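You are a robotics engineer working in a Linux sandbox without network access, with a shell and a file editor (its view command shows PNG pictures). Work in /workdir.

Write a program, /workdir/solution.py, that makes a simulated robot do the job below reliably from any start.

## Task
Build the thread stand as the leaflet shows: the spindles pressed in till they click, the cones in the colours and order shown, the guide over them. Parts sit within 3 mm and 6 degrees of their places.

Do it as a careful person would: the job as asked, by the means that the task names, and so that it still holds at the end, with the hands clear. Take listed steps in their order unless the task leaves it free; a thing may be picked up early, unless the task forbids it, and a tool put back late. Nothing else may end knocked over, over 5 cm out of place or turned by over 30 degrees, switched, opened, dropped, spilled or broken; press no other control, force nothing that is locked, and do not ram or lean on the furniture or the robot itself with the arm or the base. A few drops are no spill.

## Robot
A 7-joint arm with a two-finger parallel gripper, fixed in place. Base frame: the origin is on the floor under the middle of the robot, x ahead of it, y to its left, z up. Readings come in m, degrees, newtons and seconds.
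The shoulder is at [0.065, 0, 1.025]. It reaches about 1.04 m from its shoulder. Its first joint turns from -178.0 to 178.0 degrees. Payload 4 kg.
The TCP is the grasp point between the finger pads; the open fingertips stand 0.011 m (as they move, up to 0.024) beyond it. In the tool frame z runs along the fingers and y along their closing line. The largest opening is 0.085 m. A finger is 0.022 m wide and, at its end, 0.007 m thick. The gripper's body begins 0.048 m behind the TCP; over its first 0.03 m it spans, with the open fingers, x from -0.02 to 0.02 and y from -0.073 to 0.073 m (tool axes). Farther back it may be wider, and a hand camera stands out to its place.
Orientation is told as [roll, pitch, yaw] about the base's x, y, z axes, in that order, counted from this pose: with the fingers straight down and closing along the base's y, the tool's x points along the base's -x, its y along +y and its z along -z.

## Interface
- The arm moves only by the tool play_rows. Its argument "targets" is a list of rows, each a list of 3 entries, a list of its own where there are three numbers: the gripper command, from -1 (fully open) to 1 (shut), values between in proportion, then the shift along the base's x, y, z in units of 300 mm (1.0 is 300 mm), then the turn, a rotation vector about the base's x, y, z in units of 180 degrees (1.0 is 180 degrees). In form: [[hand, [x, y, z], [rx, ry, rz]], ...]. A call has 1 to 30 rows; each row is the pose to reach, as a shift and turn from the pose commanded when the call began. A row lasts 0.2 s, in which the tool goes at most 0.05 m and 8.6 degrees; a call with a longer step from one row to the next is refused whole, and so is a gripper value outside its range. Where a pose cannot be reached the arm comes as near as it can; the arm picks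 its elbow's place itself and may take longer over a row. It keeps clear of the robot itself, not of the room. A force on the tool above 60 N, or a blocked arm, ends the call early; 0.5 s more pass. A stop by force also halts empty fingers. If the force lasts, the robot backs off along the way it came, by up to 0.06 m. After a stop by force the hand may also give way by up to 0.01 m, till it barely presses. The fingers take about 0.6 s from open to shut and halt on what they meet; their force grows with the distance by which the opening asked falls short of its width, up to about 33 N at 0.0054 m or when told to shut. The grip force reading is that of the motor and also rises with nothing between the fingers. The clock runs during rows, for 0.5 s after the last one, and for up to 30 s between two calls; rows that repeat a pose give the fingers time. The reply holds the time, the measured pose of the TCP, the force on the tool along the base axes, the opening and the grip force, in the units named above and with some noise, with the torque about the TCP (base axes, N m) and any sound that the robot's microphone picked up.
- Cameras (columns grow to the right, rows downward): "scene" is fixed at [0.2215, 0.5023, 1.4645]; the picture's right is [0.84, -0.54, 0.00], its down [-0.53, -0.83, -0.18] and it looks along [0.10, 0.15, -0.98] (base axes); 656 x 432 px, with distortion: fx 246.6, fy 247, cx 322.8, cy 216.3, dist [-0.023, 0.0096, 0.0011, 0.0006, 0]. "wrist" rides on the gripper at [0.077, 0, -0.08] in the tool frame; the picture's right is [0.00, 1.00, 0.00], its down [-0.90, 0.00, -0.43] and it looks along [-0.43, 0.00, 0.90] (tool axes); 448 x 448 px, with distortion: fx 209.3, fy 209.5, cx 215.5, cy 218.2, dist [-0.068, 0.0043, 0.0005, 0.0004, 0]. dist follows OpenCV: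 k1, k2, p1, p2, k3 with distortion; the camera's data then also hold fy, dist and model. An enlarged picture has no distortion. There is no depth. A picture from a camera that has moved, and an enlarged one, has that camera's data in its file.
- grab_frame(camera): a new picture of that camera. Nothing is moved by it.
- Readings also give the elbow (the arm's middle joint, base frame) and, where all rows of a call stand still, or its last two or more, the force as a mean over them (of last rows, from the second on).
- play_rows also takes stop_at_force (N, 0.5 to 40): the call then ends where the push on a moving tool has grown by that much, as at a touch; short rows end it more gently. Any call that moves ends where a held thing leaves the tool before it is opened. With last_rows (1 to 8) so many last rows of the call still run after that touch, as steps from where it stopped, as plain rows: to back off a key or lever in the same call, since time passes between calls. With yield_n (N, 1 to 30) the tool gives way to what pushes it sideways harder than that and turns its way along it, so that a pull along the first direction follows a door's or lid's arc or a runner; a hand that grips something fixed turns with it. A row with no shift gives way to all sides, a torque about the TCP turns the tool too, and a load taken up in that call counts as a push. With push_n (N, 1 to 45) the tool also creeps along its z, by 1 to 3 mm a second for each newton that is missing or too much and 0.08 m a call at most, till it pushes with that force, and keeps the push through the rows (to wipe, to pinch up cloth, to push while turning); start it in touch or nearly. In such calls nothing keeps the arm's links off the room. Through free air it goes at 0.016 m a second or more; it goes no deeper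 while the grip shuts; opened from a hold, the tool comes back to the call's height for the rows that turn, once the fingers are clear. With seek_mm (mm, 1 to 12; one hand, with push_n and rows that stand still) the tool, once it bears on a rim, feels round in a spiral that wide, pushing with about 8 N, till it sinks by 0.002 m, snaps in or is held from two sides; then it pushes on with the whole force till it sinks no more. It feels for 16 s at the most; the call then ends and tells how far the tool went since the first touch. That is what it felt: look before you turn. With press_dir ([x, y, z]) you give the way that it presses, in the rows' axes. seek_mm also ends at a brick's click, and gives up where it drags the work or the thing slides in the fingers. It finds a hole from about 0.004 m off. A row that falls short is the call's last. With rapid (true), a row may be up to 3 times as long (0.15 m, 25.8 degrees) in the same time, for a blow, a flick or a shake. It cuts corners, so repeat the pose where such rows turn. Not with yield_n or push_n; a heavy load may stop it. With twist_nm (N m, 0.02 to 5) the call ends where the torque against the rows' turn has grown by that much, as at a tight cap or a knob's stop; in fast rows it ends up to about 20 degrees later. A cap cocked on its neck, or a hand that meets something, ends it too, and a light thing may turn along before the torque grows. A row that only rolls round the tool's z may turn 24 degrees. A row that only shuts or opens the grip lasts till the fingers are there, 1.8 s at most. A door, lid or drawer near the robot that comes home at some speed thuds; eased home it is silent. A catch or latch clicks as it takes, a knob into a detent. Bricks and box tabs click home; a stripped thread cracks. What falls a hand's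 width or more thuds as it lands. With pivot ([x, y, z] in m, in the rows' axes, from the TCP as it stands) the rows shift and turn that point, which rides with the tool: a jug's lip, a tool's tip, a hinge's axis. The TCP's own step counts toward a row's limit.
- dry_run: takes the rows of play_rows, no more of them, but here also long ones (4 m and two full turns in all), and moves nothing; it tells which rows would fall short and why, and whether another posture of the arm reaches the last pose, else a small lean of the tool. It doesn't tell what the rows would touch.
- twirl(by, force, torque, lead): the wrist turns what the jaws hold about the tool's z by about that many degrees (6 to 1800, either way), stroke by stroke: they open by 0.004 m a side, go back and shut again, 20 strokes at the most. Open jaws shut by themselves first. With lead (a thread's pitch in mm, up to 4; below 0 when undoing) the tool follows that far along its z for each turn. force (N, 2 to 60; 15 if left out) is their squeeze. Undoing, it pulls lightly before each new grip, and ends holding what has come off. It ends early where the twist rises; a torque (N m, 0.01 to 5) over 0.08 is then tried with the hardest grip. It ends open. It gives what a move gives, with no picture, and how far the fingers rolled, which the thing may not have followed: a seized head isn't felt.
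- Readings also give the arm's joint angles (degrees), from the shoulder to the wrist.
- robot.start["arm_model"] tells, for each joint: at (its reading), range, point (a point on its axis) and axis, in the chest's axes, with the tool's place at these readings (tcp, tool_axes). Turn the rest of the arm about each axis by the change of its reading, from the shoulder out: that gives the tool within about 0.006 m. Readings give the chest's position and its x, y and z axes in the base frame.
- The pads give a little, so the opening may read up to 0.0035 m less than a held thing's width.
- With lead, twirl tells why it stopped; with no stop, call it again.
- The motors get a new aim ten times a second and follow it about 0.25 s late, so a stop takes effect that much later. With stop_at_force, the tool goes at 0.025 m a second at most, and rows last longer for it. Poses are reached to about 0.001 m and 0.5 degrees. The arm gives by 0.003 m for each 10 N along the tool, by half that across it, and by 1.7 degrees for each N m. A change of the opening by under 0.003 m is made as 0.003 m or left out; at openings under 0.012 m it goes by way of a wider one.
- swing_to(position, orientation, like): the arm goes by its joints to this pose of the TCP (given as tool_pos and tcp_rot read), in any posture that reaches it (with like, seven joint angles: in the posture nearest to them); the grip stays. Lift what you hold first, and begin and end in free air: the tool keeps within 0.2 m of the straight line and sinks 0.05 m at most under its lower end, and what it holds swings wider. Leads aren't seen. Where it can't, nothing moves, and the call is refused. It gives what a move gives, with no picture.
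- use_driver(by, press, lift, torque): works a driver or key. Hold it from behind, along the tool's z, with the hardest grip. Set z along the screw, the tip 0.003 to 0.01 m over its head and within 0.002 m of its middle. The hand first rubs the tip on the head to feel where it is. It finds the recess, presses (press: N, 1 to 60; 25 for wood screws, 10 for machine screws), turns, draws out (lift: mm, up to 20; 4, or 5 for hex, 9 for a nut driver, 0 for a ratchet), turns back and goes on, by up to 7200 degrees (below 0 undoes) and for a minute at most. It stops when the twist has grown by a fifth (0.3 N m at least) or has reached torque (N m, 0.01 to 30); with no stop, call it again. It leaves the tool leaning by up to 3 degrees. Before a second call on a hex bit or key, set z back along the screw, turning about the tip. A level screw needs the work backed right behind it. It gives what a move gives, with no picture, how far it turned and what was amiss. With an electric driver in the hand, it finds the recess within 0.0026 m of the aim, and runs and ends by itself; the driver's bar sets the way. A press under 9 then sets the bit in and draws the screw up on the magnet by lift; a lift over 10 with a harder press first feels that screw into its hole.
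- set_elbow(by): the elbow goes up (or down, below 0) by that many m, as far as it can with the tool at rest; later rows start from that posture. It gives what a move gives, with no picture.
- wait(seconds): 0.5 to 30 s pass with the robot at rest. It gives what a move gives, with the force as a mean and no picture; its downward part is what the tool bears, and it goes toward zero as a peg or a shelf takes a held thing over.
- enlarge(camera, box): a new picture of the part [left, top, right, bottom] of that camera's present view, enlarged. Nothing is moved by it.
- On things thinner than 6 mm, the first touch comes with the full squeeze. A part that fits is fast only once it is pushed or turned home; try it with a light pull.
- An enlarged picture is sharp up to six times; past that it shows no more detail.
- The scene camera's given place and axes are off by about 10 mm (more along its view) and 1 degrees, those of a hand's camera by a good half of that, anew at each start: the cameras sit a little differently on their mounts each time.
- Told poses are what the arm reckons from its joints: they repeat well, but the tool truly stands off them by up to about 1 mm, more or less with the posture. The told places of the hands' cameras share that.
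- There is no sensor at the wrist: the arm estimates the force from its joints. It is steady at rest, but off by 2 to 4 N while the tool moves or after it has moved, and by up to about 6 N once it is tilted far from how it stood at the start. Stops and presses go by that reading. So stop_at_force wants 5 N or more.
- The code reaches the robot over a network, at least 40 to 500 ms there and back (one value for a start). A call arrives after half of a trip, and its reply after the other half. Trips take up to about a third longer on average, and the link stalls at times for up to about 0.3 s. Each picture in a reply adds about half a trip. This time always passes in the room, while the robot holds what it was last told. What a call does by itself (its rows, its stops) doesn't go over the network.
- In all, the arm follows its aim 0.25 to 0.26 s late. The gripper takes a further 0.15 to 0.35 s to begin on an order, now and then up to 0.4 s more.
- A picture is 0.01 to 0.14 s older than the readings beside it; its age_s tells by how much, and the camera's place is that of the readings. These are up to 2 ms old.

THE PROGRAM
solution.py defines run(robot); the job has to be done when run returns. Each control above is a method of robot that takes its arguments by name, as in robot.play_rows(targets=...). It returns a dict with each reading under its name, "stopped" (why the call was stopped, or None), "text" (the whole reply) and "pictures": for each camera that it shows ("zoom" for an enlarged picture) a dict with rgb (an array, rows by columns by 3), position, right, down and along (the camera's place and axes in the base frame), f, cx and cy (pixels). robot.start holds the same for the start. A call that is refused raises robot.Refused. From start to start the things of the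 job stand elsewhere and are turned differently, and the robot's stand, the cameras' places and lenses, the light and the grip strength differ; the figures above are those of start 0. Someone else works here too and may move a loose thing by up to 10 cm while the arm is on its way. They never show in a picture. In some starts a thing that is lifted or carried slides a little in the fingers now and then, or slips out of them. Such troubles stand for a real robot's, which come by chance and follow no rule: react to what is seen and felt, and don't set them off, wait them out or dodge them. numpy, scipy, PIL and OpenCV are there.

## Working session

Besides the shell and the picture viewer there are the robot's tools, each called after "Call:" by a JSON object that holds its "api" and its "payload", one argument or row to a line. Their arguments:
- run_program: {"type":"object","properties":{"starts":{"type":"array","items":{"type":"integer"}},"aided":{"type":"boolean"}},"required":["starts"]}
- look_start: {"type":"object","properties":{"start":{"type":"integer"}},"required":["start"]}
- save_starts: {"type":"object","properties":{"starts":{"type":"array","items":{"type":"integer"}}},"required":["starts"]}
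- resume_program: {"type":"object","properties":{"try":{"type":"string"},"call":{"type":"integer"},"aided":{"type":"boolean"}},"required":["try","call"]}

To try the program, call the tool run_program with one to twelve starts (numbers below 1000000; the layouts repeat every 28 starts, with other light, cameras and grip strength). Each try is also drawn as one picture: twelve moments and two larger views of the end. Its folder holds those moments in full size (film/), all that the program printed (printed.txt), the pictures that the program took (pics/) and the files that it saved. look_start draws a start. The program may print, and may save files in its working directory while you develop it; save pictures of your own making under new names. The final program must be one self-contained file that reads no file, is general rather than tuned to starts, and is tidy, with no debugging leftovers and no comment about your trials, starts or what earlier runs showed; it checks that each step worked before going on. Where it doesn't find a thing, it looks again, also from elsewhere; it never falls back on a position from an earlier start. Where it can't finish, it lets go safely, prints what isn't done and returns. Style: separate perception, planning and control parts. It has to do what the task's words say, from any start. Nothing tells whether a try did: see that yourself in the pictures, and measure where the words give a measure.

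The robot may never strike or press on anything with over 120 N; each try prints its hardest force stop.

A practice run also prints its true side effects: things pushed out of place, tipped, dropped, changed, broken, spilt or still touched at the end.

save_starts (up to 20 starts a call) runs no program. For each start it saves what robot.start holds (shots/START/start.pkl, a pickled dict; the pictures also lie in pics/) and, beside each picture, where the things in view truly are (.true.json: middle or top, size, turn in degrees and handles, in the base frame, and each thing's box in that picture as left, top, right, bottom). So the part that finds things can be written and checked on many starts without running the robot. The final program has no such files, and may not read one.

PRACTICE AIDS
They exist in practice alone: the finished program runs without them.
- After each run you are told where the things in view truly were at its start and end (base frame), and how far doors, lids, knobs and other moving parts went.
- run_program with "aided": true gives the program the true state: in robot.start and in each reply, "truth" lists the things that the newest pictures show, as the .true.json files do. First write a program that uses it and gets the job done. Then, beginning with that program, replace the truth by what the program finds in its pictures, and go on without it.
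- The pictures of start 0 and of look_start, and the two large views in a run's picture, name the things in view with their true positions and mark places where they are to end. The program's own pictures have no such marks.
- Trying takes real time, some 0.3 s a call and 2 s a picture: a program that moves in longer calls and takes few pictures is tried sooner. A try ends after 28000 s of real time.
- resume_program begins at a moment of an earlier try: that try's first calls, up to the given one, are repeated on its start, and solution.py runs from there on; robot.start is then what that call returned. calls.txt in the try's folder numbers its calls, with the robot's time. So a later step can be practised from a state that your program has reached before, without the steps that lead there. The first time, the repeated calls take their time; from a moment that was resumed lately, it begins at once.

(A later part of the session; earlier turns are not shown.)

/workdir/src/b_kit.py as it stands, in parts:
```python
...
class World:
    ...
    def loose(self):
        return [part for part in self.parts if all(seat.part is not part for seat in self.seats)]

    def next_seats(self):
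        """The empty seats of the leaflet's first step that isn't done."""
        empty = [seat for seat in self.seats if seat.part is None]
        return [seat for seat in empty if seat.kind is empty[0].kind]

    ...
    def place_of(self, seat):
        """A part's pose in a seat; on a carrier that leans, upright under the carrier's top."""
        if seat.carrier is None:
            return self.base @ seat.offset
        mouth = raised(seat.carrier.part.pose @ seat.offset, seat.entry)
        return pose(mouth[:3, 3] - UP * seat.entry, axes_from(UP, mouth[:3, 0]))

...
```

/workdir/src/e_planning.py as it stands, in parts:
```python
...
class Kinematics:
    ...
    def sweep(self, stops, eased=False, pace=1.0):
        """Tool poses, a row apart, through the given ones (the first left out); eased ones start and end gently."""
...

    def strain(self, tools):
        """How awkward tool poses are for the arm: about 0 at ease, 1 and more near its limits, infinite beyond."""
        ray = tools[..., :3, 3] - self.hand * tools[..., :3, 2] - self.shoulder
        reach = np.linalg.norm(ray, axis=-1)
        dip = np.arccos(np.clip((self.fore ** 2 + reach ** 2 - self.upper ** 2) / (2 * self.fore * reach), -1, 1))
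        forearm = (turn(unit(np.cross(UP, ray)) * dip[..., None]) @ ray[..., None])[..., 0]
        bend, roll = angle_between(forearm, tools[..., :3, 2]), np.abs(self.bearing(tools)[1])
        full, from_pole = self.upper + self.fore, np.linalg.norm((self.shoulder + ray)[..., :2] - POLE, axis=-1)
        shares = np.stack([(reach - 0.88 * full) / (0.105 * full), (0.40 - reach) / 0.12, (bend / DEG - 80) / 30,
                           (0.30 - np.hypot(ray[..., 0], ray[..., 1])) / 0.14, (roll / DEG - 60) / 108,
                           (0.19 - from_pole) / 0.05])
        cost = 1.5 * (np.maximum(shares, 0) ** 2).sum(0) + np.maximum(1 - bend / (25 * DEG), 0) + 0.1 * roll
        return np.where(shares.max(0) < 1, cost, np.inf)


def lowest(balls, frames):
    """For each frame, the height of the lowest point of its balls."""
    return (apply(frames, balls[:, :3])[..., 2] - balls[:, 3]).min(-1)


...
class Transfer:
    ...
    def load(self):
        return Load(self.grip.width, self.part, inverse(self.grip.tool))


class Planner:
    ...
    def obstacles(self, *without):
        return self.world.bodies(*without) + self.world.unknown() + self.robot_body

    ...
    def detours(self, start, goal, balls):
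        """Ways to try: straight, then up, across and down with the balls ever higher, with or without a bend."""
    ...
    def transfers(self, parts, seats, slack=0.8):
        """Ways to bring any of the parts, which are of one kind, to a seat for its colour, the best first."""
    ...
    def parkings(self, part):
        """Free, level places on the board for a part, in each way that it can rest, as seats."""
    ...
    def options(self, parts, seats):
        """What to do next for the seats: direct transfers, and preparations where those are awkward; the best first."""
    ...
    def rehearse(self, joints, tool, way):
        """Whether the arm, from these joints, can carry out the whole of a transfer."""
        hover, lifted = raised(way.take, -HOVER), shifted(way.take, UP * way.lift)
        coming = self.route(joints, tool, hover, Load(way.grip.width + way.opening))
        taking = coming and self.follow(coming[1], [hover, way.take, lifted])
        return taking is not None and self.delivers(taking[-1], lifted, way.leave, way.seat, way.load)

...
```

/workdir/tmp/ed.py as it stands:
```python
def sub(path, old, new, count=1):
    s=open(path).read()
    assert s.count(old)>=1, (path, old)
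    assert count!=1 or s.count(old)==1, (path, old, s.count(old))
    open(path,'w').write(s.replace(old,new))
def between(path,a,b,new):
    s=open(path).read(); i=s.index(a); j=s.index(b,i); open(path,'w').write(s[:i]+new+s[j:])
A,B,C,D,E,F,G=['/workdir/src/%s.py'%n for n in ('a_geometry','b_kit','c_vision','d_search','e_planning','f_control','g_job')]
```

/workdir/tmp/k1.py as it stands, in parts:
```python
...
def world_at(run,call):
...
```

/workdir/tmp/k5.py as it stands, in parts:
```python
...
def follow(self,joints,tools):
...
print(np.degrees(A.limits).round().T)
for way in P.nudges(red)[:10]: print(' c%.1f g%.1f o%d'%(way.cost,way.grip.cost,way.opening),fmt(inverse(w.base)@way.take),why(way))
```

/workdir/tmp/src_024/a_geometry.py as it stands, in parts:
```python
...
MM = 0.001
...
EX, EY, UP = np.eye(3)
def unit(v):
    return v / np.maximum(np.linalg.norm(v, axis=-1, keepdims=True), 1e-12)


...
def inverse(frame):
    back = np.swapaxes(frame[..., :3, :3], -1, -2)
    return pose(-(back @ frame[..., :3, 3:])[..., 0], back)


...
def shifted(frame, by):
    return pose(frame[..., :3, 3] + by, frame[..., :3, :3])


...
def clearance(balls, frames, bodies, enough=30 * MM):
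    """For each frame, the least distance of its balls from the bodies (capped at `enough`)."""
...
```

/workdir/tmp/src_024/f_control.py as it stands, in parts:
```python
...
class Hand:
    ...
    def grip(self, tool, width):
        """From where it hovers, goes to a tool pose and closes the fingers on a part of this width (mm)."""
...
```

```bash
cd /workdir/tmp && cat > e_route.py <<'EOF'
from ed import *
between(E,'    def detours(','    def follow(self, joints, stops)','''    def detours(self, start, goal, balls):
        """Ways to try, with or without a bend: straight; up, across and down, with the balls ever higher than at the
        higher end; and sloping, from that end to ever lower places over the other."""
        yield [start, goal]
        middle = self.arm.sweep([start, goal], pace=0.2)
        tools = np.array([start, middle[len(middle) // 2], goal])
        bottoms = lowest(balls, tools)
        outward = unit((tools[1, :3, 3] - self.arm.shoulder) * (1, 1, 0)) * 110 * MM
        bends = (None, np.zeros(3), self.world.base[:3, 1] * -70 * MM, outward, -outward)
        rises = np.r_[0:120:20, 120:330:40, -np.arange(50, np.ptp(bottoms[::2]) / MM, 50)] * MM
        for rise, k in sorted(itertools.product(rises, range(len(bends))),
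                              key=lambda way: (way[0] < 0, abs(way[0]) + min(way[1], 2) * 35 * MM)):
            over = shifted(tools, np.outer(np.maximum(bottoms[::2].max() + rise - bottoms, 0), UP))
            stops = [start, over[0], *([shifted(over[1], bends[k])] if k else []), over[2], goal]
            if np.isfinite(self.arm.strain(np.array(stops[1:-1]))).all() or rise == 0:
                yield stops

''')
EOF
python3 e_route.py; cd ..; ./py tmp/k5.py 024_start140 254; cat > tmp/k7.py <<'EOF'
from k1 import *
st,w,P=world_at(sys.argv[1],int(sys.argv[2])); red=[p for p in w.loose() if p.colour=='red'][0]
hub,q=P.hub()
for _ in range(4):
    t0=time.time()
    for n,way in enumerate(P.options([red],w.next_seats())):
        if P.rehearse(q,hub,way): break
    else: print('FAIL'); break
    print('n%d c%.1f g%.1f w%d o%d'%(n,way.cost,way.grip.cost,way.grip.width,way.opening),fmt(inverse(w.base)@way.take),'->',fmt(inverse(w.base)@w.place_of(way.seat)),'rise %.0f'%(way.seat.rise/MM),'%.0fs'%(time.time()-t0),flush=True)
    red.pose=w.place_of(way.seat); P.parked+=1
    if way.seat in w.seats: break
EOF
./py tmp/k7.py 024_start140 254 & ./py tmp/k7.py 024_start146 271 > tmp/k7b.out; wait; cat tmp/k7b.out
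```

```text
[[-175. -126. -175.   12. -175. -117. -175.]
 [ 175.  126.  175.  145.  175.  117.  175.]]
 c43.7 g11.2 o25 [-266.22  117.68   28.04 -123.16  -83.69  -20.94] OK [ 85.  76. -17.  31.  46.  52. -84.]
 c46.2 g11.2 o25 [-266.22  117.68   28.04 -123.16  -83.69  -20.94] OK [ 85.  76. -17.  31.  46.  52. -84.]
 c48.9 g11.2 o25 [-266.22  117.68   28.04 -123.16  -83.69  -20.94] OK [ 85.  76. -17.  31.  46.  52. -84.]
 c49.1 g11.2 o25 [-266.22  117.68   28.04 -123.16  -83.69  -20.94] OK [ 85.  76. -17.  31.  46.  52. -84.]
 c51.7 g7.7 o25 [-267.17  121.67   21.87 -123.16  -83.69  -20.94] OK [ 85.  78. -17.  29.  46.  52. -83.]
 c52.3 g11.2 o25 [-264.52  117.48   27.46 -121.13  -78.03  -14.59] OK [ 82.  71. -15.  45.  49.  38. -95.]
 c52.7 g11.4 o25 [-266.5   116.36   27.92 -115.45  -88.3   -22.26] OK [ 84.  73. -16.  42.  52.  43. -87.]
 c54.8 g11.2 o25 [-264.52  117.48   27.46 -121.13  -78.03  -14.59] OK [ 82.  71. -15.  45.  49.  38. -95.]
 c55.4 g11.4 o25 [-266.5   116.36   27.92 -115.45  -88.3   -22.26] OK [ 84.  73. -16.  42.  52.  43. -87.]
 c55.5 g11.4 o25 [-266.5   116.36   27.92 -115.45  -88.3   -22.26] OK [ 84.  73. -16.  42.  52.  43. -87.]
n0 c43.7 g11.2 w55 o25 [-266.22  117.68   28.04 -123.16  -83.69  -20.94] -> [-268.69   79.13   15.9    12.08 -127.33 -115.79] rise 6 34s
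n0 c13.0 g5.4 w45 o13 [-279.14  133.09   17.4   -91.1  -110.33  -35.35] -> [ 191.76 -136.09   29.11   74.35   74.48   65.9 ] rise 45 90s
n3 c3.0 g1.9 w41 o20 [ 276.29 -135.94   28.6   174.24    0.15  -45.06] -> [-37. -15.  22.   0.   0.   0.] rise 45 3s
FAIL
```

```bash
cd /workdir && sed -i 's/^for way in P.nudges(red)\[:10\]: print/print("awk",P.awkwardness(red))\nfor way in itertools.islice(P.options([red],w.next_seats()),0,60,3): print/' tmp/k5.py && ./py tmp/k5.py 024_start146 271
```

```text
[[-175. -126. -175.   12. -175. -117. -175.]
 [ 175.  126.  175.  145.  175.  117.  175.]]
awk 11.180571076808523
 c13.7 g6.1 o13 [-289.32  132.57   19.31  -98.35 -107.    -25.14] going {}
 c14.2 g7.0 o13 [-289.13  131.5    20.7   -98.35 -107.    -25.14] going {}
 c14.2 g7.0 o13 [-289.13  131.5    20.7   -98.35 -107.    -25.14] going {}
 c14.6 g6.1 o13 [-289.32  132.57   19.31  -98.35 -107.    -25.14] going {}
 c14.9 g6.1 o13 [-289.32  132.57   19.31  -98.35 -107.    -25.14] going {}
 c15.1 g6.1 o13 [-289.32  132.57   19.31  -98.35 -107.    -25.14] going {}
 c15.2 g6.1 o13 [-289.32  132.57   19.31  -98.35 -107.    -25.14] going {}
 c15.3 g7.0 o13 [-289.13  131.5    20.7   -98.35 -107.    -25.14] going {}
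 c15.3 g7.7 o7 [-287.74  113.54   22.58 -109.18 -101.01  -13.62] going {}
 c15.3 g6.3 o25 [-298.53  150.14   18.52  -96.24 -104.17  -28.21] going {}
 c15.4 g6.3 o25 [-298.53  150.14   18.52  -96.24 -104.17  -28.21] going {}
 c15.6 g7.0 o13 [-289.13  131.5    20.7   -98.35 -107.    -25.14] going {}
 c15.6 g6.1 o13 [-289.32  132.57   19.31  -98.35 -107.    -25.14] going {}
 c15.7 g6.3 o25 [-298.53  150.14   18.52  -96.24 -104.17  -28.21] going {}
 c16.0 g6.1 o13 [-289.32  132.57   19.31  -98.35 -107.    -25.14] going {}
 c16.1 g7.0 o13 [-289.13  131.5    20.7   -98.35 -107.    -25.14] going {}
 c16.1 g6.3 o25 [-298.53  150.14   18.52  -96.24 -104.17  -28.21] going {}
 c16.2 g7.7 o7 [-287.74  113.54   22.58 -109.18 -101.01  -13.62] going {}
 c16.3 g10.4 o25 [-295.37  127.99   27.17 -107.4   -98.38  -17.23] going {}
 c16.4 g7.0 o13 [-289.13  131.5    20.7   -98.35 -107.    -25.14] going {}
```

```bash
cd /workdir && cat > tmp/k6.py <<'EOF'
from k1 import *
st,w,P=world_at(sys.argv[1],int(sys.argv[2])); red=[p for p in w.loose() if p.colour=='red'][0]
hub,q=P.hub(); A=P.arm; full=A.upper+A.fore
def reach(t): return np.linalg.norm(t[...,:3,3]-A.hand*t[...,:3,2]-A.shoulder,axis=-1)/full
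way=P.transfers([red],P.parkings(red),slack=2)[0]; print(way.cost,fmt(inverse(w.base)@way.take),fmt(inverse(w.base)@way.leave))
start=shifted(way.take,UP*way.lift); goal=shifted(way.leave,UP*(way.seat.entry+way.seat.rise)); balls=way.load.balls; bodies=P.obstacles(red)
print('reach',reach(way.take),reach(start),'lowest',(lowest(balls,np.array([start,goal]))-w.base[2,3])/MM,'ends',clearance(balls,np.array([start,goal]),bodies)/MM)
for stops in P.detours(start,goal,balls):
    sweeps=[A.sweep(p,pace=.35) for p in itertools.pairwise(stops)]; level=np.concatenate(sweeps[1:-1] or sweeps)
    print(len(stops),'low %.0f'%((lowest(balls,level).min()-w.base[2,3])/MM),'level %.0f first %.0f last %.0f'%(clearance(balls,level,bodies).min()/MM,clearance(balls,sweeps[0],bodies).min()/MM,clearance(balls,sweeps[-1],bodies).min()/MM),'reach',reach(np.array(stops)).round(3),'%.3f'%reach(level).max(),P.follow(q,stops) is not None)
for h in (80,100,120,160):
    t=shifted(start,UP*h*MM); print(h,reach(t),A.strain(t),clearance(balls,t,bodies)/MM)
EOF
./py tmp/k6.py 024_start146 271
```

```text
11.288632728536015 [-289.32  132.57   19.31  -98.35 -107.    -25.14] [-212.   -150.06   31.31 -106.02 -106.02  -35.47]
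reach 0.9686758833179558 0.9696662628063473 lowest [33.21 57.08] ends [16. 30.]
2 low 34 level -19 first -19 last -19 reach [0.97 0.68] 0.952 False
4 low 57 level -12 first 18 last 30 reach [0.97 0.97 0.68 0.68] 0.954 False
4 low 77 level -6 first 18 last 30 reach [0.97 0.97 0.68 0.68] 0.957 False
5 low 57 level -12 first 18 last 30 reach [0.97 0.97 0.81 0.68 0.68] 0.954 False
4 low 97 level 1 first 19 last 30 reach [0.97 0.98 0.69 0.68] 0.961 False
5 low 77 level -6 first 18 last 30 reach [0.97 0.97 0.81 0.68 0.68] 0.957 False
4 low 117 level 17 first 18 last 30 reach [0.97 0.98 0.69 0.68] 0.965 False
5 low 57 level -19 first 18 last 30 reach [0.97 0.97 0.74 0.68 0.68] 0.954 False
5 low 57 level -23 first 18 last 30 reach [0.97 0.97 0.95 0.68 0.68] 0.967 False
5 low 57 level -3 first 18 last 30 reach [0.97 0.97 0.66 0.68 0.68] 0.953 False
5 low 97 level 1 first 19 last 30 reach [0.97 0.98 0.81 0.69 0.68] 0.960 False
5 low 77 level -10 first 18 last 30 reach [0.97 0.97 0.74 0.68 0.68] 0.957 False
5 low 77 level -19 first 18 last 30 reach [0.97 0.97 0.95 0.68 0.68] 0.969 False
5 low 77 level 8 first 18 last 30 reach [0.97 0.97 0.66 0.68 0.68] 0.955 False
5 low 117 level 17 first 18 last 30 reach [0.97 0.98 0.82 0.69 0.68] 0.965 False
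5 low 97 level -2 first 19 last 30 reach [0.97 0.98 0.75 0.69 0.68] 0.960 False
5 low 97 level -9 first 19 last 30 reach [0.97 0.98 0.96 0.69 0.68] 0.973 False
5 low 97 level 17 first 19 last 30 reach [0.97 0.98 0.67 0.69 0.68] 0.959 False
5 low 117 level 13 first 18 last 30 reach [0.97 0.98 0.76 0.69 0.68] 0.964 False
5 low 117 level 9 first 18 last 30 reach [0.97 0.98 0.96 0.69 0.68] 0.977 False
5 low 117 level 30 first 18 last 30 reach [0.97 0.98 0.67 0.69 0.68] 0.963 False
80 0.9808992962586652 1.4339640890147078 30.0
100 0.9855661911335559 inf 30.0
120 0.9909580430444962 inf 30.0
160 1.0038683229416399 inf 30.0
```

```bash
cd /workdir/tmp && cat > e_route2.py <<'EOF'
from ed import *
between(E,'    def detours(','    def follow(self, joints, stops)','''    def detours(self, start, goal, balls):
        """Ways to try: straight, then up, across and down with the balls ever higher, with or without a bend."""
        yield [start, goal]
        middle = self.arm.sweep([start, goal], pace=0.2)
        tools = np.array([start, middle[len(middle) // 2], goal])
        bottoms = lowest(balls, tools)
        outward = unit((tools[1, :3, 3] - self.arm.shoulder) * (1, 1, 0)) * 110 * MM
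        bends = (None, np.zeros(3), self.world.base[:3, 1] * -70 * MM, outward, -outward)
        for rise, k in sorted(itertools.product(np.r_[0:120:20, 120:330:40] * MM, range(len(bends))),
                              key=lambda way: way[0] + min(way[1], 2) * 35 * MM):
            over = self.arm.within_reach(shifted(tools, np.outer(bottoms[::2].max() + rise - bottoms, UP)))
            stops = [start, over[0], *([shifted(over[1], bends[k])] if k else []), over[2], goal]
            if np.isfinite(self.arm.strain(np.array(stops[1:-1]))).all() or rise == 0:
                yield stops

''')
sub(E,'''    def strain(self, tools):
''','''    def to_wrist(self, tools):
        """The way from the shoulder to the wrist at tool poses."""
        return tools[..., :3, 3] - self.hand * tools[..., :3, 2] - self.shoulder

    def within_reach(self, tools):
        """Tool poses, drawn level toward the shoulder where the arm would have to stretch for them."""
        ray = self.to_wrist(tools)
        farthest = np.sqrt(np.maximum((0.975 * (self.upper + self.fore)) ** 2 - ray[..., 2] ** 2, 0))
        beyond = np.maximum(np.hypot(ray[..., 0], ray[..., 1]) - farthest, 0)
        return shifted(tools, -unit(ray * (1, 1, 0)) * beyond[..., None])

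    def strain(self, tools):
''')
sub(E,'''        ray = tools[..., :3, 3] - self.hand * tools[..., :3, 2] - self.shoulder
        reach =''','''        ray = self.to_wrist(tools)
        reach =''')
EOF
python3 e_route2.py; cd ..; ./py tmp/k7.py 024_start140 254 & ./py tmp/k7.py 024_start146 271 > tmp/k7b.out; wait; cat tmp/k7b.out
```

```text
n0 c43.7 g11.2 w55 o25 [-266.22  117.68   28.04 -123.16  -83.69  -20.94] -> [-268.69   79.13   15.9    12.08 -127.33 -115.79] rise 6 41s
n0 c13.0 g5.4 w45 o13 [-279.14  133.09   17.4   -91.1  -110.33  -35.35] -> [ 191.76 -136.09   29.11   74.35   74.48   65.9 ] rise 45 101s
n3 c3.0 g1.9 w41 o20 [ 276.29 -135.94   28.6   174.24    0.15  -45.06] -> [-37. -15.  22.   0.   0.   0.] rise 45 3s
n0 c13.7 g6.1 w50 o13 [-289.32  132.57   19.31  -98.35 -107.    -25.14] -> [ 191.77 -136.     29.11   74.41   74.41   65.83] rise 45 89s
n1 c2.6 g1.5 w41 o20 [ 277.82 -136.     27.57  169.68    0.    -60.09] -> [-37. -15.  22.   0.   0.   0.] rise 45 2s
```

```bash
cd /workdir && wc -l src/*.py && awk 'length>120 {print FILENAME": "FNR": "length}' src/*.py && ls runs | tail -12
```

```text
   241 src/a_geometry.py
   241 src/b_kit.py
   311 src/c_vision.py
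   352 src/d_search.py
   491 src/e_planning.py
   265 src/f_control.py
   463 src/g_job.py
  2364 total
src/e_planning.py: 415: 123
src/e_planning.py: 443: 122
src/e_planning.py: 449: 132
023_start26
023_start3
023_start4
023_start5
024_start13
024_start140
024_start146
024_start149
024_start15
024_start167
024_start3
024_start4
```

```bash
cd /workdir && cat src/e_planning.py
```

```text
from d_search import *  # LINK

# ======================================================================================================
# Planning
# ======================================================================================================

DOWNWARD = np.diag([1.0, -1.0, -1.0])    # tool axes with the fingers down and the camera toward +x
ROW_SHIFT, ROW_TURN = 46 * MM, 8.4 * DEG # longest step of a row
HOVER = 70 * MM                          # how far the hand stands back along its fingers to look at a part
GAP = 12 * MM                            # room kept in transit
CRUISE = 125 * MM                        # least height over the board in transit: above any loose part
OPEN_TO_LEAVE = 13                       # opening beyond a part's width, mm
# Ways to come at a part: opening beyond its width, level offset to the side (mm), skew (degrees), and a demerit.
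CENTRED = [(20, 0, 0, 0), (13, 0, 0, 0.6), (7, 0, 0, 1.1)]
OFF_CENTRE = [(25, offset, 0, 1.0) for offset in (9, -9)]
ASKEW = [(opening, offset, skew, 1.8) for opening, offset in ((13, 0), (25, 9), (25, -9)) for skew in (7, -7)]
POLE = np.array([-0.072, 0.15])          # the upright on the robot's stand, which the arm has to keep away from


class Kinematics:
    """The arm's joints, after the model that the robot gives."""

    def __init__(self, start):
        model = start["arm_model"]
        chest = pose(start["chest position"], np.transpose(start["chest axes"]))
        self.zero, self.limits = np.radians(model["at"]), np.radians(model["range"])
        self.limits[3, 0] += 10 * DEG
        self.points, self.axes = apply(chest, model["point"]), unit(np.array(model["axis"]) @ chest[:3, :3].T)
        self.tool = chest @ pose(model["tcp"], np.transpose(model["tool_axes"]))
        self.shoulder = self.points[1]
        self.upper, self.fore, self.hand = np.linalg.norm(
            np.diff([*self.points[1::2], self.tool[:3, 3]], axis=0), axis=1)

    def forward(self, joints):
        """The tool's pose, and a point and the direction of each joint's axis."""
        turns = turn(self.axes * (joints - self.zero)[:, None])
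        steps = pose(self.points - (turns @ self.points[..., None])[..., 0], turns)
        links = np.array(list(itertools.accumulate(steps, np.matmul)))
        points, axes = (links[:, :3, :3] @ np.stack([self.points, self.axes])[..., None])[..., 0]
        return links[-1] @ self.tool, points + links[:, :3, 3], axes

    def toward(self, joints, target):
        """The least change of the joints that brings the tool to a nearby target, to first order."""
        tool, points, axes = self.forward(joints)
        rates = np.c_[np.cross(axes, tool[:3, 3] - points), 0.3 * axes].T
        error = np.r_[target[:3, 3] - tool[:3, 3], 0.3 * turn_between(tool, target)]
        return rates.T @ np.linalg.solve(rates @ rates.T + 1e-5 * np.eye(6), error)

    def follow(self, joints, tools):
        """The joints along closely spaced tool poses; None if they come near a limit or have to swerve."""
        path, least = [], np.minimum(self.freedom(joints) - 0.1, 1)
        for tool in tools:
            step = self.toward(joints, tool)
            joints = joints + step
            joints = joints + self.toward(joints, tool)
            if (self.freedom(joints) < least).any() or np.abs(step).max() > 28 * DEG:
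                return None
            path.append(joints)

    def freedom(self, joints):
        """How far each joint is from its limits and the links from the pole; 1 is just enough."""
        points = self.forward(joints)[1]
        from_pole = np.linalg.norm(np.linspace(points[[1, 3]], points[[3, 5]], 6)[..., :2] - POLE, axis=-1).min()
        from_limits = np.minimum(joints - self.limits[:, 0], self.limits[:, 1] - joints)
        return np.r_[from_limits / (6 * DEG), (from_pole - 115 * MM) / (22 * MM)]

    def posture(self, tool):
        """Joints for a tool pose with the elbow high and swung away from the pole."""
        way = tool[:3, 3] - self.shoulder
        joints = np.r_[np.arctan2(way[1], way[0]) - 40 * DEG, np.radians([24, -52, 90, 20, 60, 0])]
        path = self.follow(joints, self.sweep([self.forward(joints)[0], tool]))
        return None if path is None else path[-1]

    def links(self, joints):
        """Balls (x, y, z, radius) along the forearm and the upper arm's lower end."""
        points = self.forward(joints)[1]
        return np.c_[points[3] + (points[5] - points[3]) * np.linspace(0, 1, 6)[:, None], np.full(6, 60 * MM)]

    def bearing(self, tools):
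        """Tool poses as place, lean of the fingers from straight down (x, y), and the camera's heading, unwrapped
        such that a blend of two bearings never rolls the camera past the robot, where the last joint ends."""
        way = tools[..., :3, 2]
        lean = unit(np.cross(-UP, way)) * angle_between(-UP, way)[..., None]
        front = (turn(-lean) @ tools[..., :3, :1])[..., 0]
        out = tools[..., :3, 3] - self.shoulder
        outward = np.arctan2(out[..., 1], out[..., 0])
        roll = (np.arctan2(front[..., 1], front[..., 0]) - outward + np.pi) % (2 * np.pi) - np.pi
        return np.concatenate([tools[..., :3, 3], lean[..., :2], (outward + roll)[..., None]], axis=-1), roll

    def sweep(self, stops, eased=False, pace=1.0):
        """Tool poses, a row apart, through the given ones (the first left out); eased ones start and end gently."""
        poses = []
        for a, b in itertools.pairwise(self.bearing(np.array(stops))[0]):
            angle = np.linalg.norm((b - a)[3:]) * np.sqrt(1 + max(np.hypot(*a[3:5]), np.hypot(*b[3:5])) / 2)
            rows = max(np.linalg.norm((b - a)[:3]) / (ROW_SHIFT * pace), angle / ROW_TURN)
            count = int(np.ceil(1.5 * rows + 0.6 if eased else rows + 1e-6))
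            shares = np.arange(1, count + 1)[:, None] / count
            mix = a + (b - a) * (shares ** 2 * (3 - 2 * shares) if eased else shares)
            poses.append(pose(mix[:, :3], turn(mix[:, 3:] * (1, 1, 0)) @ turn(mix[:, 3:] * UP) @ DOWNWARD))
        return np.concatenate(poses)

    def to_wrist(self, tools):
        """The way from the shoulder to the wrist at tool poses."""
        return tools[..., :3, 3] - self.hand * tools[..., :3, 2] - self.shoulder

    def within_reach(self, tools):
        """Tool poses, drawn level toward the shoulder where the arm would have to stretch for them."""
        ray = self.to_wrist(tools)
        farthest = np.sqrt(np.maximum((0.975 * (self.upper + self.fore)) ** 2 - ray[..., 2] ** 2, 0))
        beyond = np.maximum(np.hypot(ray[..., 0], ray[..., 1]) - farthest, 0)
        return shifted(tools, -unit(ray * (1, 1, 0)) * beyond[..., None])

    def strain(self, tools):
        """How awkward tool poses are for the arm: about 0 at ease, 1 and more near its limits, infinite beyond."""
        ray = self.to_wrist(tools)
        reach = np.linalg.norm(ray, axis=-1)
        dip = np.arccos(np.clip((self.fore ** 2 + reach ** 2 - self.upper ** 2) / (2 * self.fore * reach), -1, 1))
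        forearm = (turn(unit(np.cross(UP, ray)) * dip[..., None]) @ ray[..., None])[..., 0]
        bend, roll = angle_between(forearm, tools[..., :3, 2]), np.abs(self.bearing(tools)[1])
        full, from_pole = self.upper + self.fore, np.linalg.norm((self.shoulder + ray)[..., :2] - POLE, axis=-1)
        shares = np.stack([(reach - 0.88 * full) / (0.105 * full), (0.40 - reach) / 0.12, (bend / DEG - 80) / 30,
                           (0.30 - np.hypot(ray[..., 0], ray[..., 1])) / 0.14, (roll / DEG - 60) / 108,
                           (0.19 - from_pole) / 0.05])
        cost = 1.5 * (np.maximum(shares, 0) ** 2).sum(0) + np.maximum(1 - bend / (25 * DEG), 0) + 0.1 * roll
        return np.where(shares.max(0) < 1, cost, np.inf)


def lowest(balls, frames):
    """For each frame, the height of the lowest point of its balls."""
    return (apply(frames, balls[:, :3])[..., 2] - balls[:, 3]).min(-1)


@dataclass
class Load:
    """What moves with the tool: the hand at an opening (mm), and perhaps a part at a pose in the tool's frame."""
    width: float
    part: Part = None
    held: np.ndarray = None

    @property
    def balls(self):
        balls = hand_shape(int(round(self.width))).balls
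        if self.part is None:
            return balls
        carried = self.part.kind.shape.balls
        return np.vstack([balls, np.c_[apply(self.held, carried[:, :3]), carried[:, 3]]])


@dataclass
class Grip:
    """A way to hold a part: the tool's pose in the part's frame, the part's width there (mm), and a demerit."""
    tool: np.ndarray
    width: float
    cost: float = 0.0


@lru_cache(maxsize=None)
def grips_for(kind):
    """All grips in which nothing but the pads touches the part, the best first."""
    grips = []
    tilts = kind.tilt + np.r_[-210:-20:12, -18:19:6, 28:99:10, 102:135:4]
    for (height, width, demerit), tilt, bite in itertools.product(kind.holds, tilts * DEG, kind.bites):
        sine, cosine = max(abs(np.sin(tilt)), 1e-6), abs(np.cos(tilt))
        overlap = min(12, (bite - 11 * cosine) / sine)
        if abs(tilt) > 155 * DEG or bite < 8 * sine * cosine or overlap < -9 or (overlap == 12 and bite < 12):
            continue
        axes, shallow = turn(-EY * tilt) @ DOWNWARD, (kind.bites[0] - bite) / np.ptp(kind.bites)
        cost = abs(tilt / DEG - kind.tilt) / 25 + (tilt < -10 * DEG) + demerit + 4.5 * shallow ** 2
        for side in (90, 270) if kind.turns == 1 else (90,):
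            tool = turn_about_z(side * DEG) @ raised(pose(UP * height * MM, axes), (overlap - fingertip(width)) * MM)
            if clearance(hand_shape(width + 4).balls, tool, [(kind.shape, np.eye(4))]) > 0.4 * MM:
                grips.append(Grip(tool, width, cost))
    return sorted(grips, key=lambda grip: grip.cost)


def is_lying(frame):
    return bool(abs(frame[2, 2]) < 0.3)


def likenesses(kind, frame, either_end=False):
    """The poses in which a part at this pose looks the same; in steps if it is round."""
    count = kind.turns or (48 if is_lying(frame) else 24)
    turns = turn_about_z(np.arange(count) * 2 * np.pi / count)
    if either_end and kind.reversible:
        turns = np.concatenate([turns, pose(2 * kind.shape.middle, turn(EX * np.pi)) @ turns])
    return frame @ turns


@dataclass
class Transfer:
    """A way to bring a part to a seat.

    opening: the width to come with beyond the part's (mm); lift: the first, straight rise; take, leave: tool poses.
    """
    part: Part
    seat: Seat
    grip: Grip
    opening: float
    lift: float
    take: np.ndarray
    leave: np.ndarray
    cost: float

    @property
    def load(self):
        return Load(self.grip.width, self.part, inverse(self.grip.tool))


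class Planner:
    """Chooses grips, viewpoints and ways for the arm among the known things."""

    def __init__(self, kinematics, world):
        self.arm, self.world = kinematics, world
        column, pole = Shape(lathe([(0, 130), (1085, 130)])), Shape(lathe([(0, 25), (2000, 25)]))
        self.robot_body = [(column, np.eye(4)), (pole, pose([*POLE, 0]))]
        self.failed = []    # tool poses at which something went wrong, since a part was last seated
        self.parked = 0     # how many parts have been parked since then

    def obstacles(self, *without):
        return self.world.bodies(*without) + self.world.unknown() + self.robot_body

    def wariness(self, tools):
        """A demerit for tool poses that are close to ones that failed."""
        gaps = [np.c_[(tools - failed)[:, :3, 3] / (30 * MM), turn_between(failed, tools) / (20 * DEG)]
                for failed in self.failed]
        return sum(4 * np.exp(-(gap ** 2).sum(1)) for gap in gaps)

    def hub(self):
        """A tool pose high over the table, and the arm's best posture there."""
        out = unit((apply(self.world.base, BOARD.centre) - self.arm.shoulder) * (1, 1, 0))
        place = (self.arm.shoulder + 0.48 * out) * (1, 1, 0) + UP * (self.world.base[2, 3] + 360 * MM)
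        tool = pose(place, axes_from(-UP, out))
        return tool, self.arm.posture(tool)

    def is_aloft(self, tool):
        """Whether the empty hand has room enough round it for a move by the joints."""
        return clearance(Load(85).balls, tool, self.world.bodies(), 2 * HOVER) > HOVER

    def route(self, joints, start, goal, load):
        """A free way from one tool pose to another, as its stops and the joints at its end; None if there is none."""
        bodies, balls = self.obstacles(load.part), load.balls
        at_ends = min(clearance(balls, np.array([start, goal]), bodies).min() - 1.5 * MM, GAP)
        far = np.linalg.norm((goal - start)[:2, 3]) > 80 * MM
        for stops in self.detours(start, goal, balls):
            sweeps = [self.arm.sweep(pair, pace=0.35) for pair in itertools.pairwise(stops)]
            level = np.concatenate(sweeps[1:-1] or sweeps)
            if far and lowest(balls, level).min() < self.world.base[2, 3] + CRUISE:
                continue
            if (clearance(balls, level, bodies).min() < (GAP if far else at_ends)
                    or clearance(balls, np.concatenate([sweeps[0], sweeps[-1]]), bodies).min() < at_ends):
                continue
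            path = self.follow(joints, stops)
            if path is not None:
                return stops[1:], path[-1]
        return None

    def detours(self, start, goal, balls):
        """Ways to try: straight, then up, across and down with the balls ever higher, with or without a bend."""
        yield [start, goal]
        middle = self.arm.sweep([start, goal], pace=0.2)
        tools = np.array([start, middle[len(middle) // 2], goal])
        bottoms = lowest(balls, tools)
        outward = unit((tools[1, :3, 3] - self.arm.shoulder) * (1, 1, 0)) * 110 * MM
        bends = (None, np.zeros(3), self.world.base[:3, 1] * -70 * MM, outward, -outward)
        for rise, k in sorted(itertools.product(np.r_[0:120:20, 120:330:40] * MM, range(len(bends))),
                              key=lambda way: way[0] + min(way[1], 2) * 35 * MM):
            over = self.arm.within_reach(shifted(tools, np.outer(bottoms[::2].max() + rise - bottoms, UP)))
            stops = [start, over[0], *([shifted(over[1], bends[k])] if k else []), over[2], goal]
            if np.isfinite(self.arm.strain(np.array(stops[1:-1]))).all() or rise == 0:
                yield stops

    def follow(self, joints, stops):
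        """The joints along straight moves through the stops, if the arm gets there with its links clear."""
        path = self.arm.follow(joints, self.arm.sweep(stops))
        if path is None:
            return None
        links = np.vstack([self.arm.links(joints) for joints in path[::-2]])
        return path if clearance(links, np.eye(4), self.world.bodies() + self.world.unknown()) > GAP else None

    def viewpoints(self, aim, eye, roll, mount):
        """Tool poses, best first, from which the camera looks at a point from about the given place.

        roll: wished heading of the camera's side of the hand, counted from the way out from the robot.
        mount: the camera's pose in the tool's frame.
        """
        swerves = np.array(list(itertools.product(np.r_[-36:37:12] * DEG, repeat=2)))
        swerves, spins, scales = (np.array(a) for a in zip(*itertools.product(
            swerves, np.arange(18) * 20 * DEG, (1.0, 0.85, 1.15))))
        axes = axes_from(aim - eye, EX) @ turn(np.c_[swerves, 0 * spins]) @ turn(spins[:, None] * UP)
        places = aim - axes[..., 2] * np.linalg.norm(aim - eye) * scales[:, None]
        tools = pose(places, axes @ turn(EX * -13 * DEG)) @ inverse(mount)
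        cost = (self.arm.strain(tools) + (swerves ** 2).sum(1) / (18 * DEG) ** 2 + 5 * np.abs(scales - 1)
                + ((self.arm.bearing(tools)[1] - roll) / (40 * DEG)) ** 2 + self.wariness(tools))
        tools = tools[np.argsort(cost)[:min(200, np.isfinite(cost).sum())]]
        if not len(tools):
            return tools
        return tools[clearance(Load(85).balls, tools, self.obstacles()) > 1.5 * GAP]

    def sights(self, load, leave, seat, view_from):
        """Two tool poses, apart from each other and near the seat's mouth, that show it beside the held part."""
        mouth = self.world.mouth_of(seat) + heading(np.arange(8) * np.pi / 4) * 8 * MM
        back = unit((mouth.mean(0) - view_from(leave).eye) * (1, 1, 0))
        axes = np.array([np.cross(UP, back), back, UP]) * MM
        chosen = []
        for side in (1, -1):
            offsets = np.array(list(itertools.product(side * np.r_[20, 10, 0, 32], np.r_[0:61:12], (14, 28, 42))))
            tools = shifted(leave, UP * seat.entry + offsets @ axes)
            room = clearance(load.balls, tools, self.obstacles(load.part))
            cost = np.abs(offsets - (20 * side, 0, 0)) @ (1.5, 1, 0.7) + 1e3 * (room < 8 * MM)
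            cost += 1e3 * np.isinf(self.arm.strain(tools))
            for k, tool in enumerate(tools):
                covers = [(load.part.kind.shape, tool @ load.held)]
                cost[k] += 150 * (1 - view_from(tool).shows(mouth, covers).mean())
            chosen.append(tools[cost.argmin()] if cost.min() < 1e3 else shifted(leave, UP * (seat.entry + GAP)))
        return chosen

    def stances(self, tools, width, opening, lift, part):
        """A demerit for each tool pose at which to take or leave a part (infinite: impossible).

        The hand has to come and go along its fingers at the opening, and to rise by `lift` while it holds.
        """
        backed = np.stack([raised(tools, -back) for back in np.linspace(0, HOVER, 4)], axis=1)
        lifted = np.stack([shifted(tools, UP * lift * share) for share in (0, 0.15, 0.5, 1)], axis=1)
        cost = np.max([self.arm.strain(poses) for poses in (tools, backed[:, -1], lifted[:, -1])], axis=0)
        cost += self.wariness(tools)
        for bodies, wanted, weight in ((self.world.fixtures(), 4 * MM, 0.6),
                                       (self.world.things(part) + self.robot_body, 12 * MM, 5.0)):
            for hand, poses in ((Load(width + opening), backed), (Load(width), lifted)):
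                left = np.flatnonzero(np.isfinite(cost))
                if len(left):
                    room = clearance(hand.balls, poses[left], bodies, wanted).min(1)
                    tight = (1 - room / wanted) ** 2 + 10 * np.maximum(0.25 - room / wanted, 0)
                    cost[left] += np.where(room > 0.5 * MM, weight * tight, np.inf)
        return cost

    def takings(self, grip, part, lift):
        """The best ways to take a part by a grip, as (demerit, tool pose, opening).

        A lying part may be taken off centre: the closing fingers then push it clear of its neighbours.
        """
        centred = likenesses(part.kind, part.pose, either_end=True) @ grip.tool
        centred = centred[(np.abs(centred[:, 2, 1]) < 0.55) & np.isfinite(self.arm.strain(centred))]
        if not len(centred):
            return []
        manners = CENTRED + (OFF_CENTRE + ASKEW * (part.kind is CONES)) * is_lying(part.pose)
        openings, offsets, skews, demerits = np.transpose(manners)
        pads, aside = between_pads(centred), pose(np.outer(offsets, EY) * MM) @ turn_about_z(skews * DEG)
        tools = pads @ aside[:, None] @ inverse(pads) @ centred
        costs = demerits[:, None] + [self.stances(poses, grip.width, opening, lift, part)
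                                     for poses, opening in zip(tools, openings)]
        best = costs.argmin(0)
        return [(costs[best[k], k], tools[best[k], k], openings[best[k]])
                for k in np.argsort(costs.min(0))[:4] if np.isfinite(costs[best[k], k])]

    def leavings(self, grip, part, seat):
        """The best ways to leave a part, held by a grip, in a seat, as (demerit, tool pose)."""
        tools = likenesses(part.kind, self.world.place_of(seat)) @ grip.tool
        costs = self.stances(tools, grip.width, OPEN_TO_LEAVE, seat.entry + seat.rise, part)
        return [(costs[k], tools[k]) for k in np.argsort(costs)[:6] if np.isfinite(costs[k])]

    def pressings(self, part):
        """Tool poses, the best first, at which the shut fingertips stand on the top of an upright part."""
        top = pose(UP * part.kind.shape.high[2])
        tips = [raised(top @ pose(axes=turn(-EY * tilt * DEG) @ DOWNWARD), -fingertip(0) * MM) for tilt in (0, 7, 14)]
        tools = likenesses(part.kind, part.pose) @ np.array(tips)[:, None]
        costs = [self.stances(poses, 0, 0, 0, part) + k for k, poses in enumerate(tools)]
        return tools.reshape(-1, 4, 4)[np.argsort(np.ravel(costs))[:np.isfinite(costs).sum()]]

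    def swing(self, start, goal):
        return np.linalg.norm(np.diff(self.arm.bearing(np.array([start, goal]))[0][:, 3:], axis=0))

    def transfers(self, parts, seats, slack=0.8):
        """Ways to bring any of the parts, which are of one kind, to a seat for its colour, the best first."""
        if not seats:
            return []
        found, lifts = [], [seats[0].rise + self.world.sunk(part.kind, part.pose) for part in parts]
        for grip in grips_for(parts[0].kind):
            if len(found) > 30 and grip.cost > min(way.cost for way in found) + slack:
                break
            leavings = {}
            for part, lift in zip(parts, lifts):
                for (take_cost, take, opening), seat in itertools.product(self.takings(grip, part, lift), seats):
                    if not seat.takes(part):
                        continue
                    if seat not in leavings:
                        leavings[seat] = self.leavings(grip, part, seat)[:3]
                    found += [Transfer(part, seat, grip, opening, lift, take, leave,
                                       grip.cost + take_cost + leave_cost + 0.15 * self.swing(take, leave))
                              for leave_cost, leave in leavings[seat]]
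        return sorted(found, key=lambda way: way.cost)

    def parking(self, part, place):
        return Seat(part.kind, part.colour, inverse(self.world.base) @ place, GAP + self.world.sunk(part.kind, place))

    def parkings(self, part):
        """Free, level places on the board for a part, in each way that it can rest, as seats."""
        xs, ys = np.meshgrid(*(np.arange(low + 30 * MM, high, 25 * MM) for low, high in BOARD.corners[[0, -1], :2].T))
        spots = apply(self.world.base, np.c_[xs.ravel(), ys.ravel(), 0 * xs.ravel()])
        bodies = self.world.things(part) + [(FITTINGS, self.world.base), (BASE, self.world.base)]
        shape, places = part.kind.shape, []
        for tilt in part.kind.parks:
            for yaw in np.arange(8 if tilt % 180 or part.kind.turns else 1) * 45 * DEG:
                frames = pose(spots) @ turn_about_z(yaw) @ rest_pattern(part.kind, tilt)[0]
                corners = apply(inverse(self.world.base) @ frames, shape.corners) - BOARD.centre
                inland = (BOARD.half - np.abs(corners))[..., :2].min((1, 2))
                room = np.minimum(clearance(shape.balls, frames, bodies, 80 * MM), 2 * inland + 10 * MM)
                for _ in range(2 if tilt % 180 else 5):
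                    if room.max() > 12 * MM:
                        places.append(frames[room.argmax()])
                        room[np.linalg.norm(spots - spots[room.argmax()], axis=1) < 90 * MM] = 0
        return [self.parking(part, place) for place in places]

    def detoured(self, part, seats, onward):
        """Ways to leave a part in a seat for the time being. Their demerits count what `onward` tells once it is there."""
        later, resting, ways = {}, part.pose, self.transfers([part], seats, slack=2.0)
        for way in ways:
            if way.seat not in later and len(later) < 14:
                part.pose = self.world.place_of(way.seat)
                later[way.seat] = onward()
                part.pose = resting
            way.cost += later.get(way.seat, np.inf) + 2 * self.parked
        return [way for way in ways if np.isfinite(way.cost)]

    def preparations(self, part, seats):
        """Ways to park a part, or a neighbour in its way, after which it is easier to seat."""
        def onward():
            return min((way.cost for way in self.transfers([part], seats)), default=np.inf)

        movers = [other for other in self.world.loose() if self.world.wants(other)
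                  and clearance(other.kind.shape.balls, other.pose, [(part.kind.shape, part.pose)]) < 25 * MM]
        return [way for mover in movers for way in self.detoured(mover, self.parkings(mover), onward)]

    def awkwardness(self, part):
        """The least demerit at which a part can be taken."""
        least = np.inf
        for grip in grips_for(part.kind):
            if grip.cost < least:
                least = min([least] + [grip.cost + cost for cost, *_ in self.takings(grip, part, Seat.rise)])
        return least

    def nudges(self, part):
        """Ways to move a lying part that only a poor grip can take a little way, close over the table, the best first."""
        if self.parked > 1 or not is_lying(part.pose) or self.awkwardness(part) < 15:
            return []
        shifts, turns = heading(np.arange(8) * 45 * DEG) * 35 * MM, turn_about_z(np.array([-20, 0, 20]) * DEG)
        places = (pose(part.middle + shifts[:, None]) @ turns @ shifted(part.pose, -part.middle)).reshape(-1, 4, 4)
        room = clearance(part.kind.shape.balls, shifted(places, UP * 4 * MM), self.obstacles(part))
        seats = [Seat(part.kind, part.colour, inverse(self.world.base) @ place, 0, rise=GAP / 2) for place in places[room > 1 * MM]]
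        return sorted(self.detoured(part, seats, lambda: 3 * self.awkwardness(part)), key=lambda way: way.cost)

    def options(self, parts, seats):
        """What to do next for the seats: direct transfers, and preparations where those are awkward; the best first."""
        guide = self.world.seats[-1].part
        if guide is not None:   # it bars the way to all other seats
            parts, seats = [guide], self.parkings(guide)
        ways = self.transfers(parts, seats)
        easy = [way for way in ways if way.cost < 7]
        yield from easy[:25]
        yield from self.nudges(parts[0])[:10]
        yield from sorted(ways[len(easy):] + self.preparations(parts[0], seats), key=lambda way: way.cost)[:60]

    def rehearse(self, joints, tool, way):
        """Whether the arm, from these joints, can carry out the whole of a transfer."""
        hover, lifted = raised(way.take, -HOVER), shifted(way.take, UP * way.lift)
        coming = self.route(joints, tool, hover, Load(way.grip.width + way.opening))
        taking = coming and self.follow(coming[1], [hover, way.take, lifted])
        return taking is not None and self.delivers(taking[-1], lifted, way.leave, way.seat, way.load)

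    def delivers(self, joints, tool, leave, seat, load):
        above = shifted(leave, UP * (seat.entry + seat.rise))
        going = self.route(joints, tool, above, load)
        return going is not None and self.follow(going[1], [above, leave, raised(leave, -HOVER)]) is not None

    def delivery(self, joints, tool, load, seats):
        """The best seat for the held part that the arm can serve, and the tool's pose there; None if there is none."""
        grip = Grip(inverse(load.held), load.width)
        ways = [(cost + 1.5 * self.swing(tool, leave), seat, leave)
                for seat in seats for cost, leave in self.leavings(grip, load.part, seat)]
        for _, seat, leave in sorted(ways, key=lambda way: way[0])[:12]:
            if self.delivers(joints, tool, leave, seat, load):
                return seat, leave
        return None

    def aligned(self, tool, load, seat):
        """The tool pose, turned least from the given one, at which the held part sits in a seat."""
        place, now = self.world.place_of(seat), tool @ load.held
        if seat.kind.turns:
            frames = likenesses(seat.kind, place)
            return frames[np.linalg.norm(turn_between(now, frames), axis=1).argmin()] @ inverse(load.held)
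        return pose(place[:3, 3], axes_from(place[:3, 2], now[:3, 0])) @ inverse(load.held)
```

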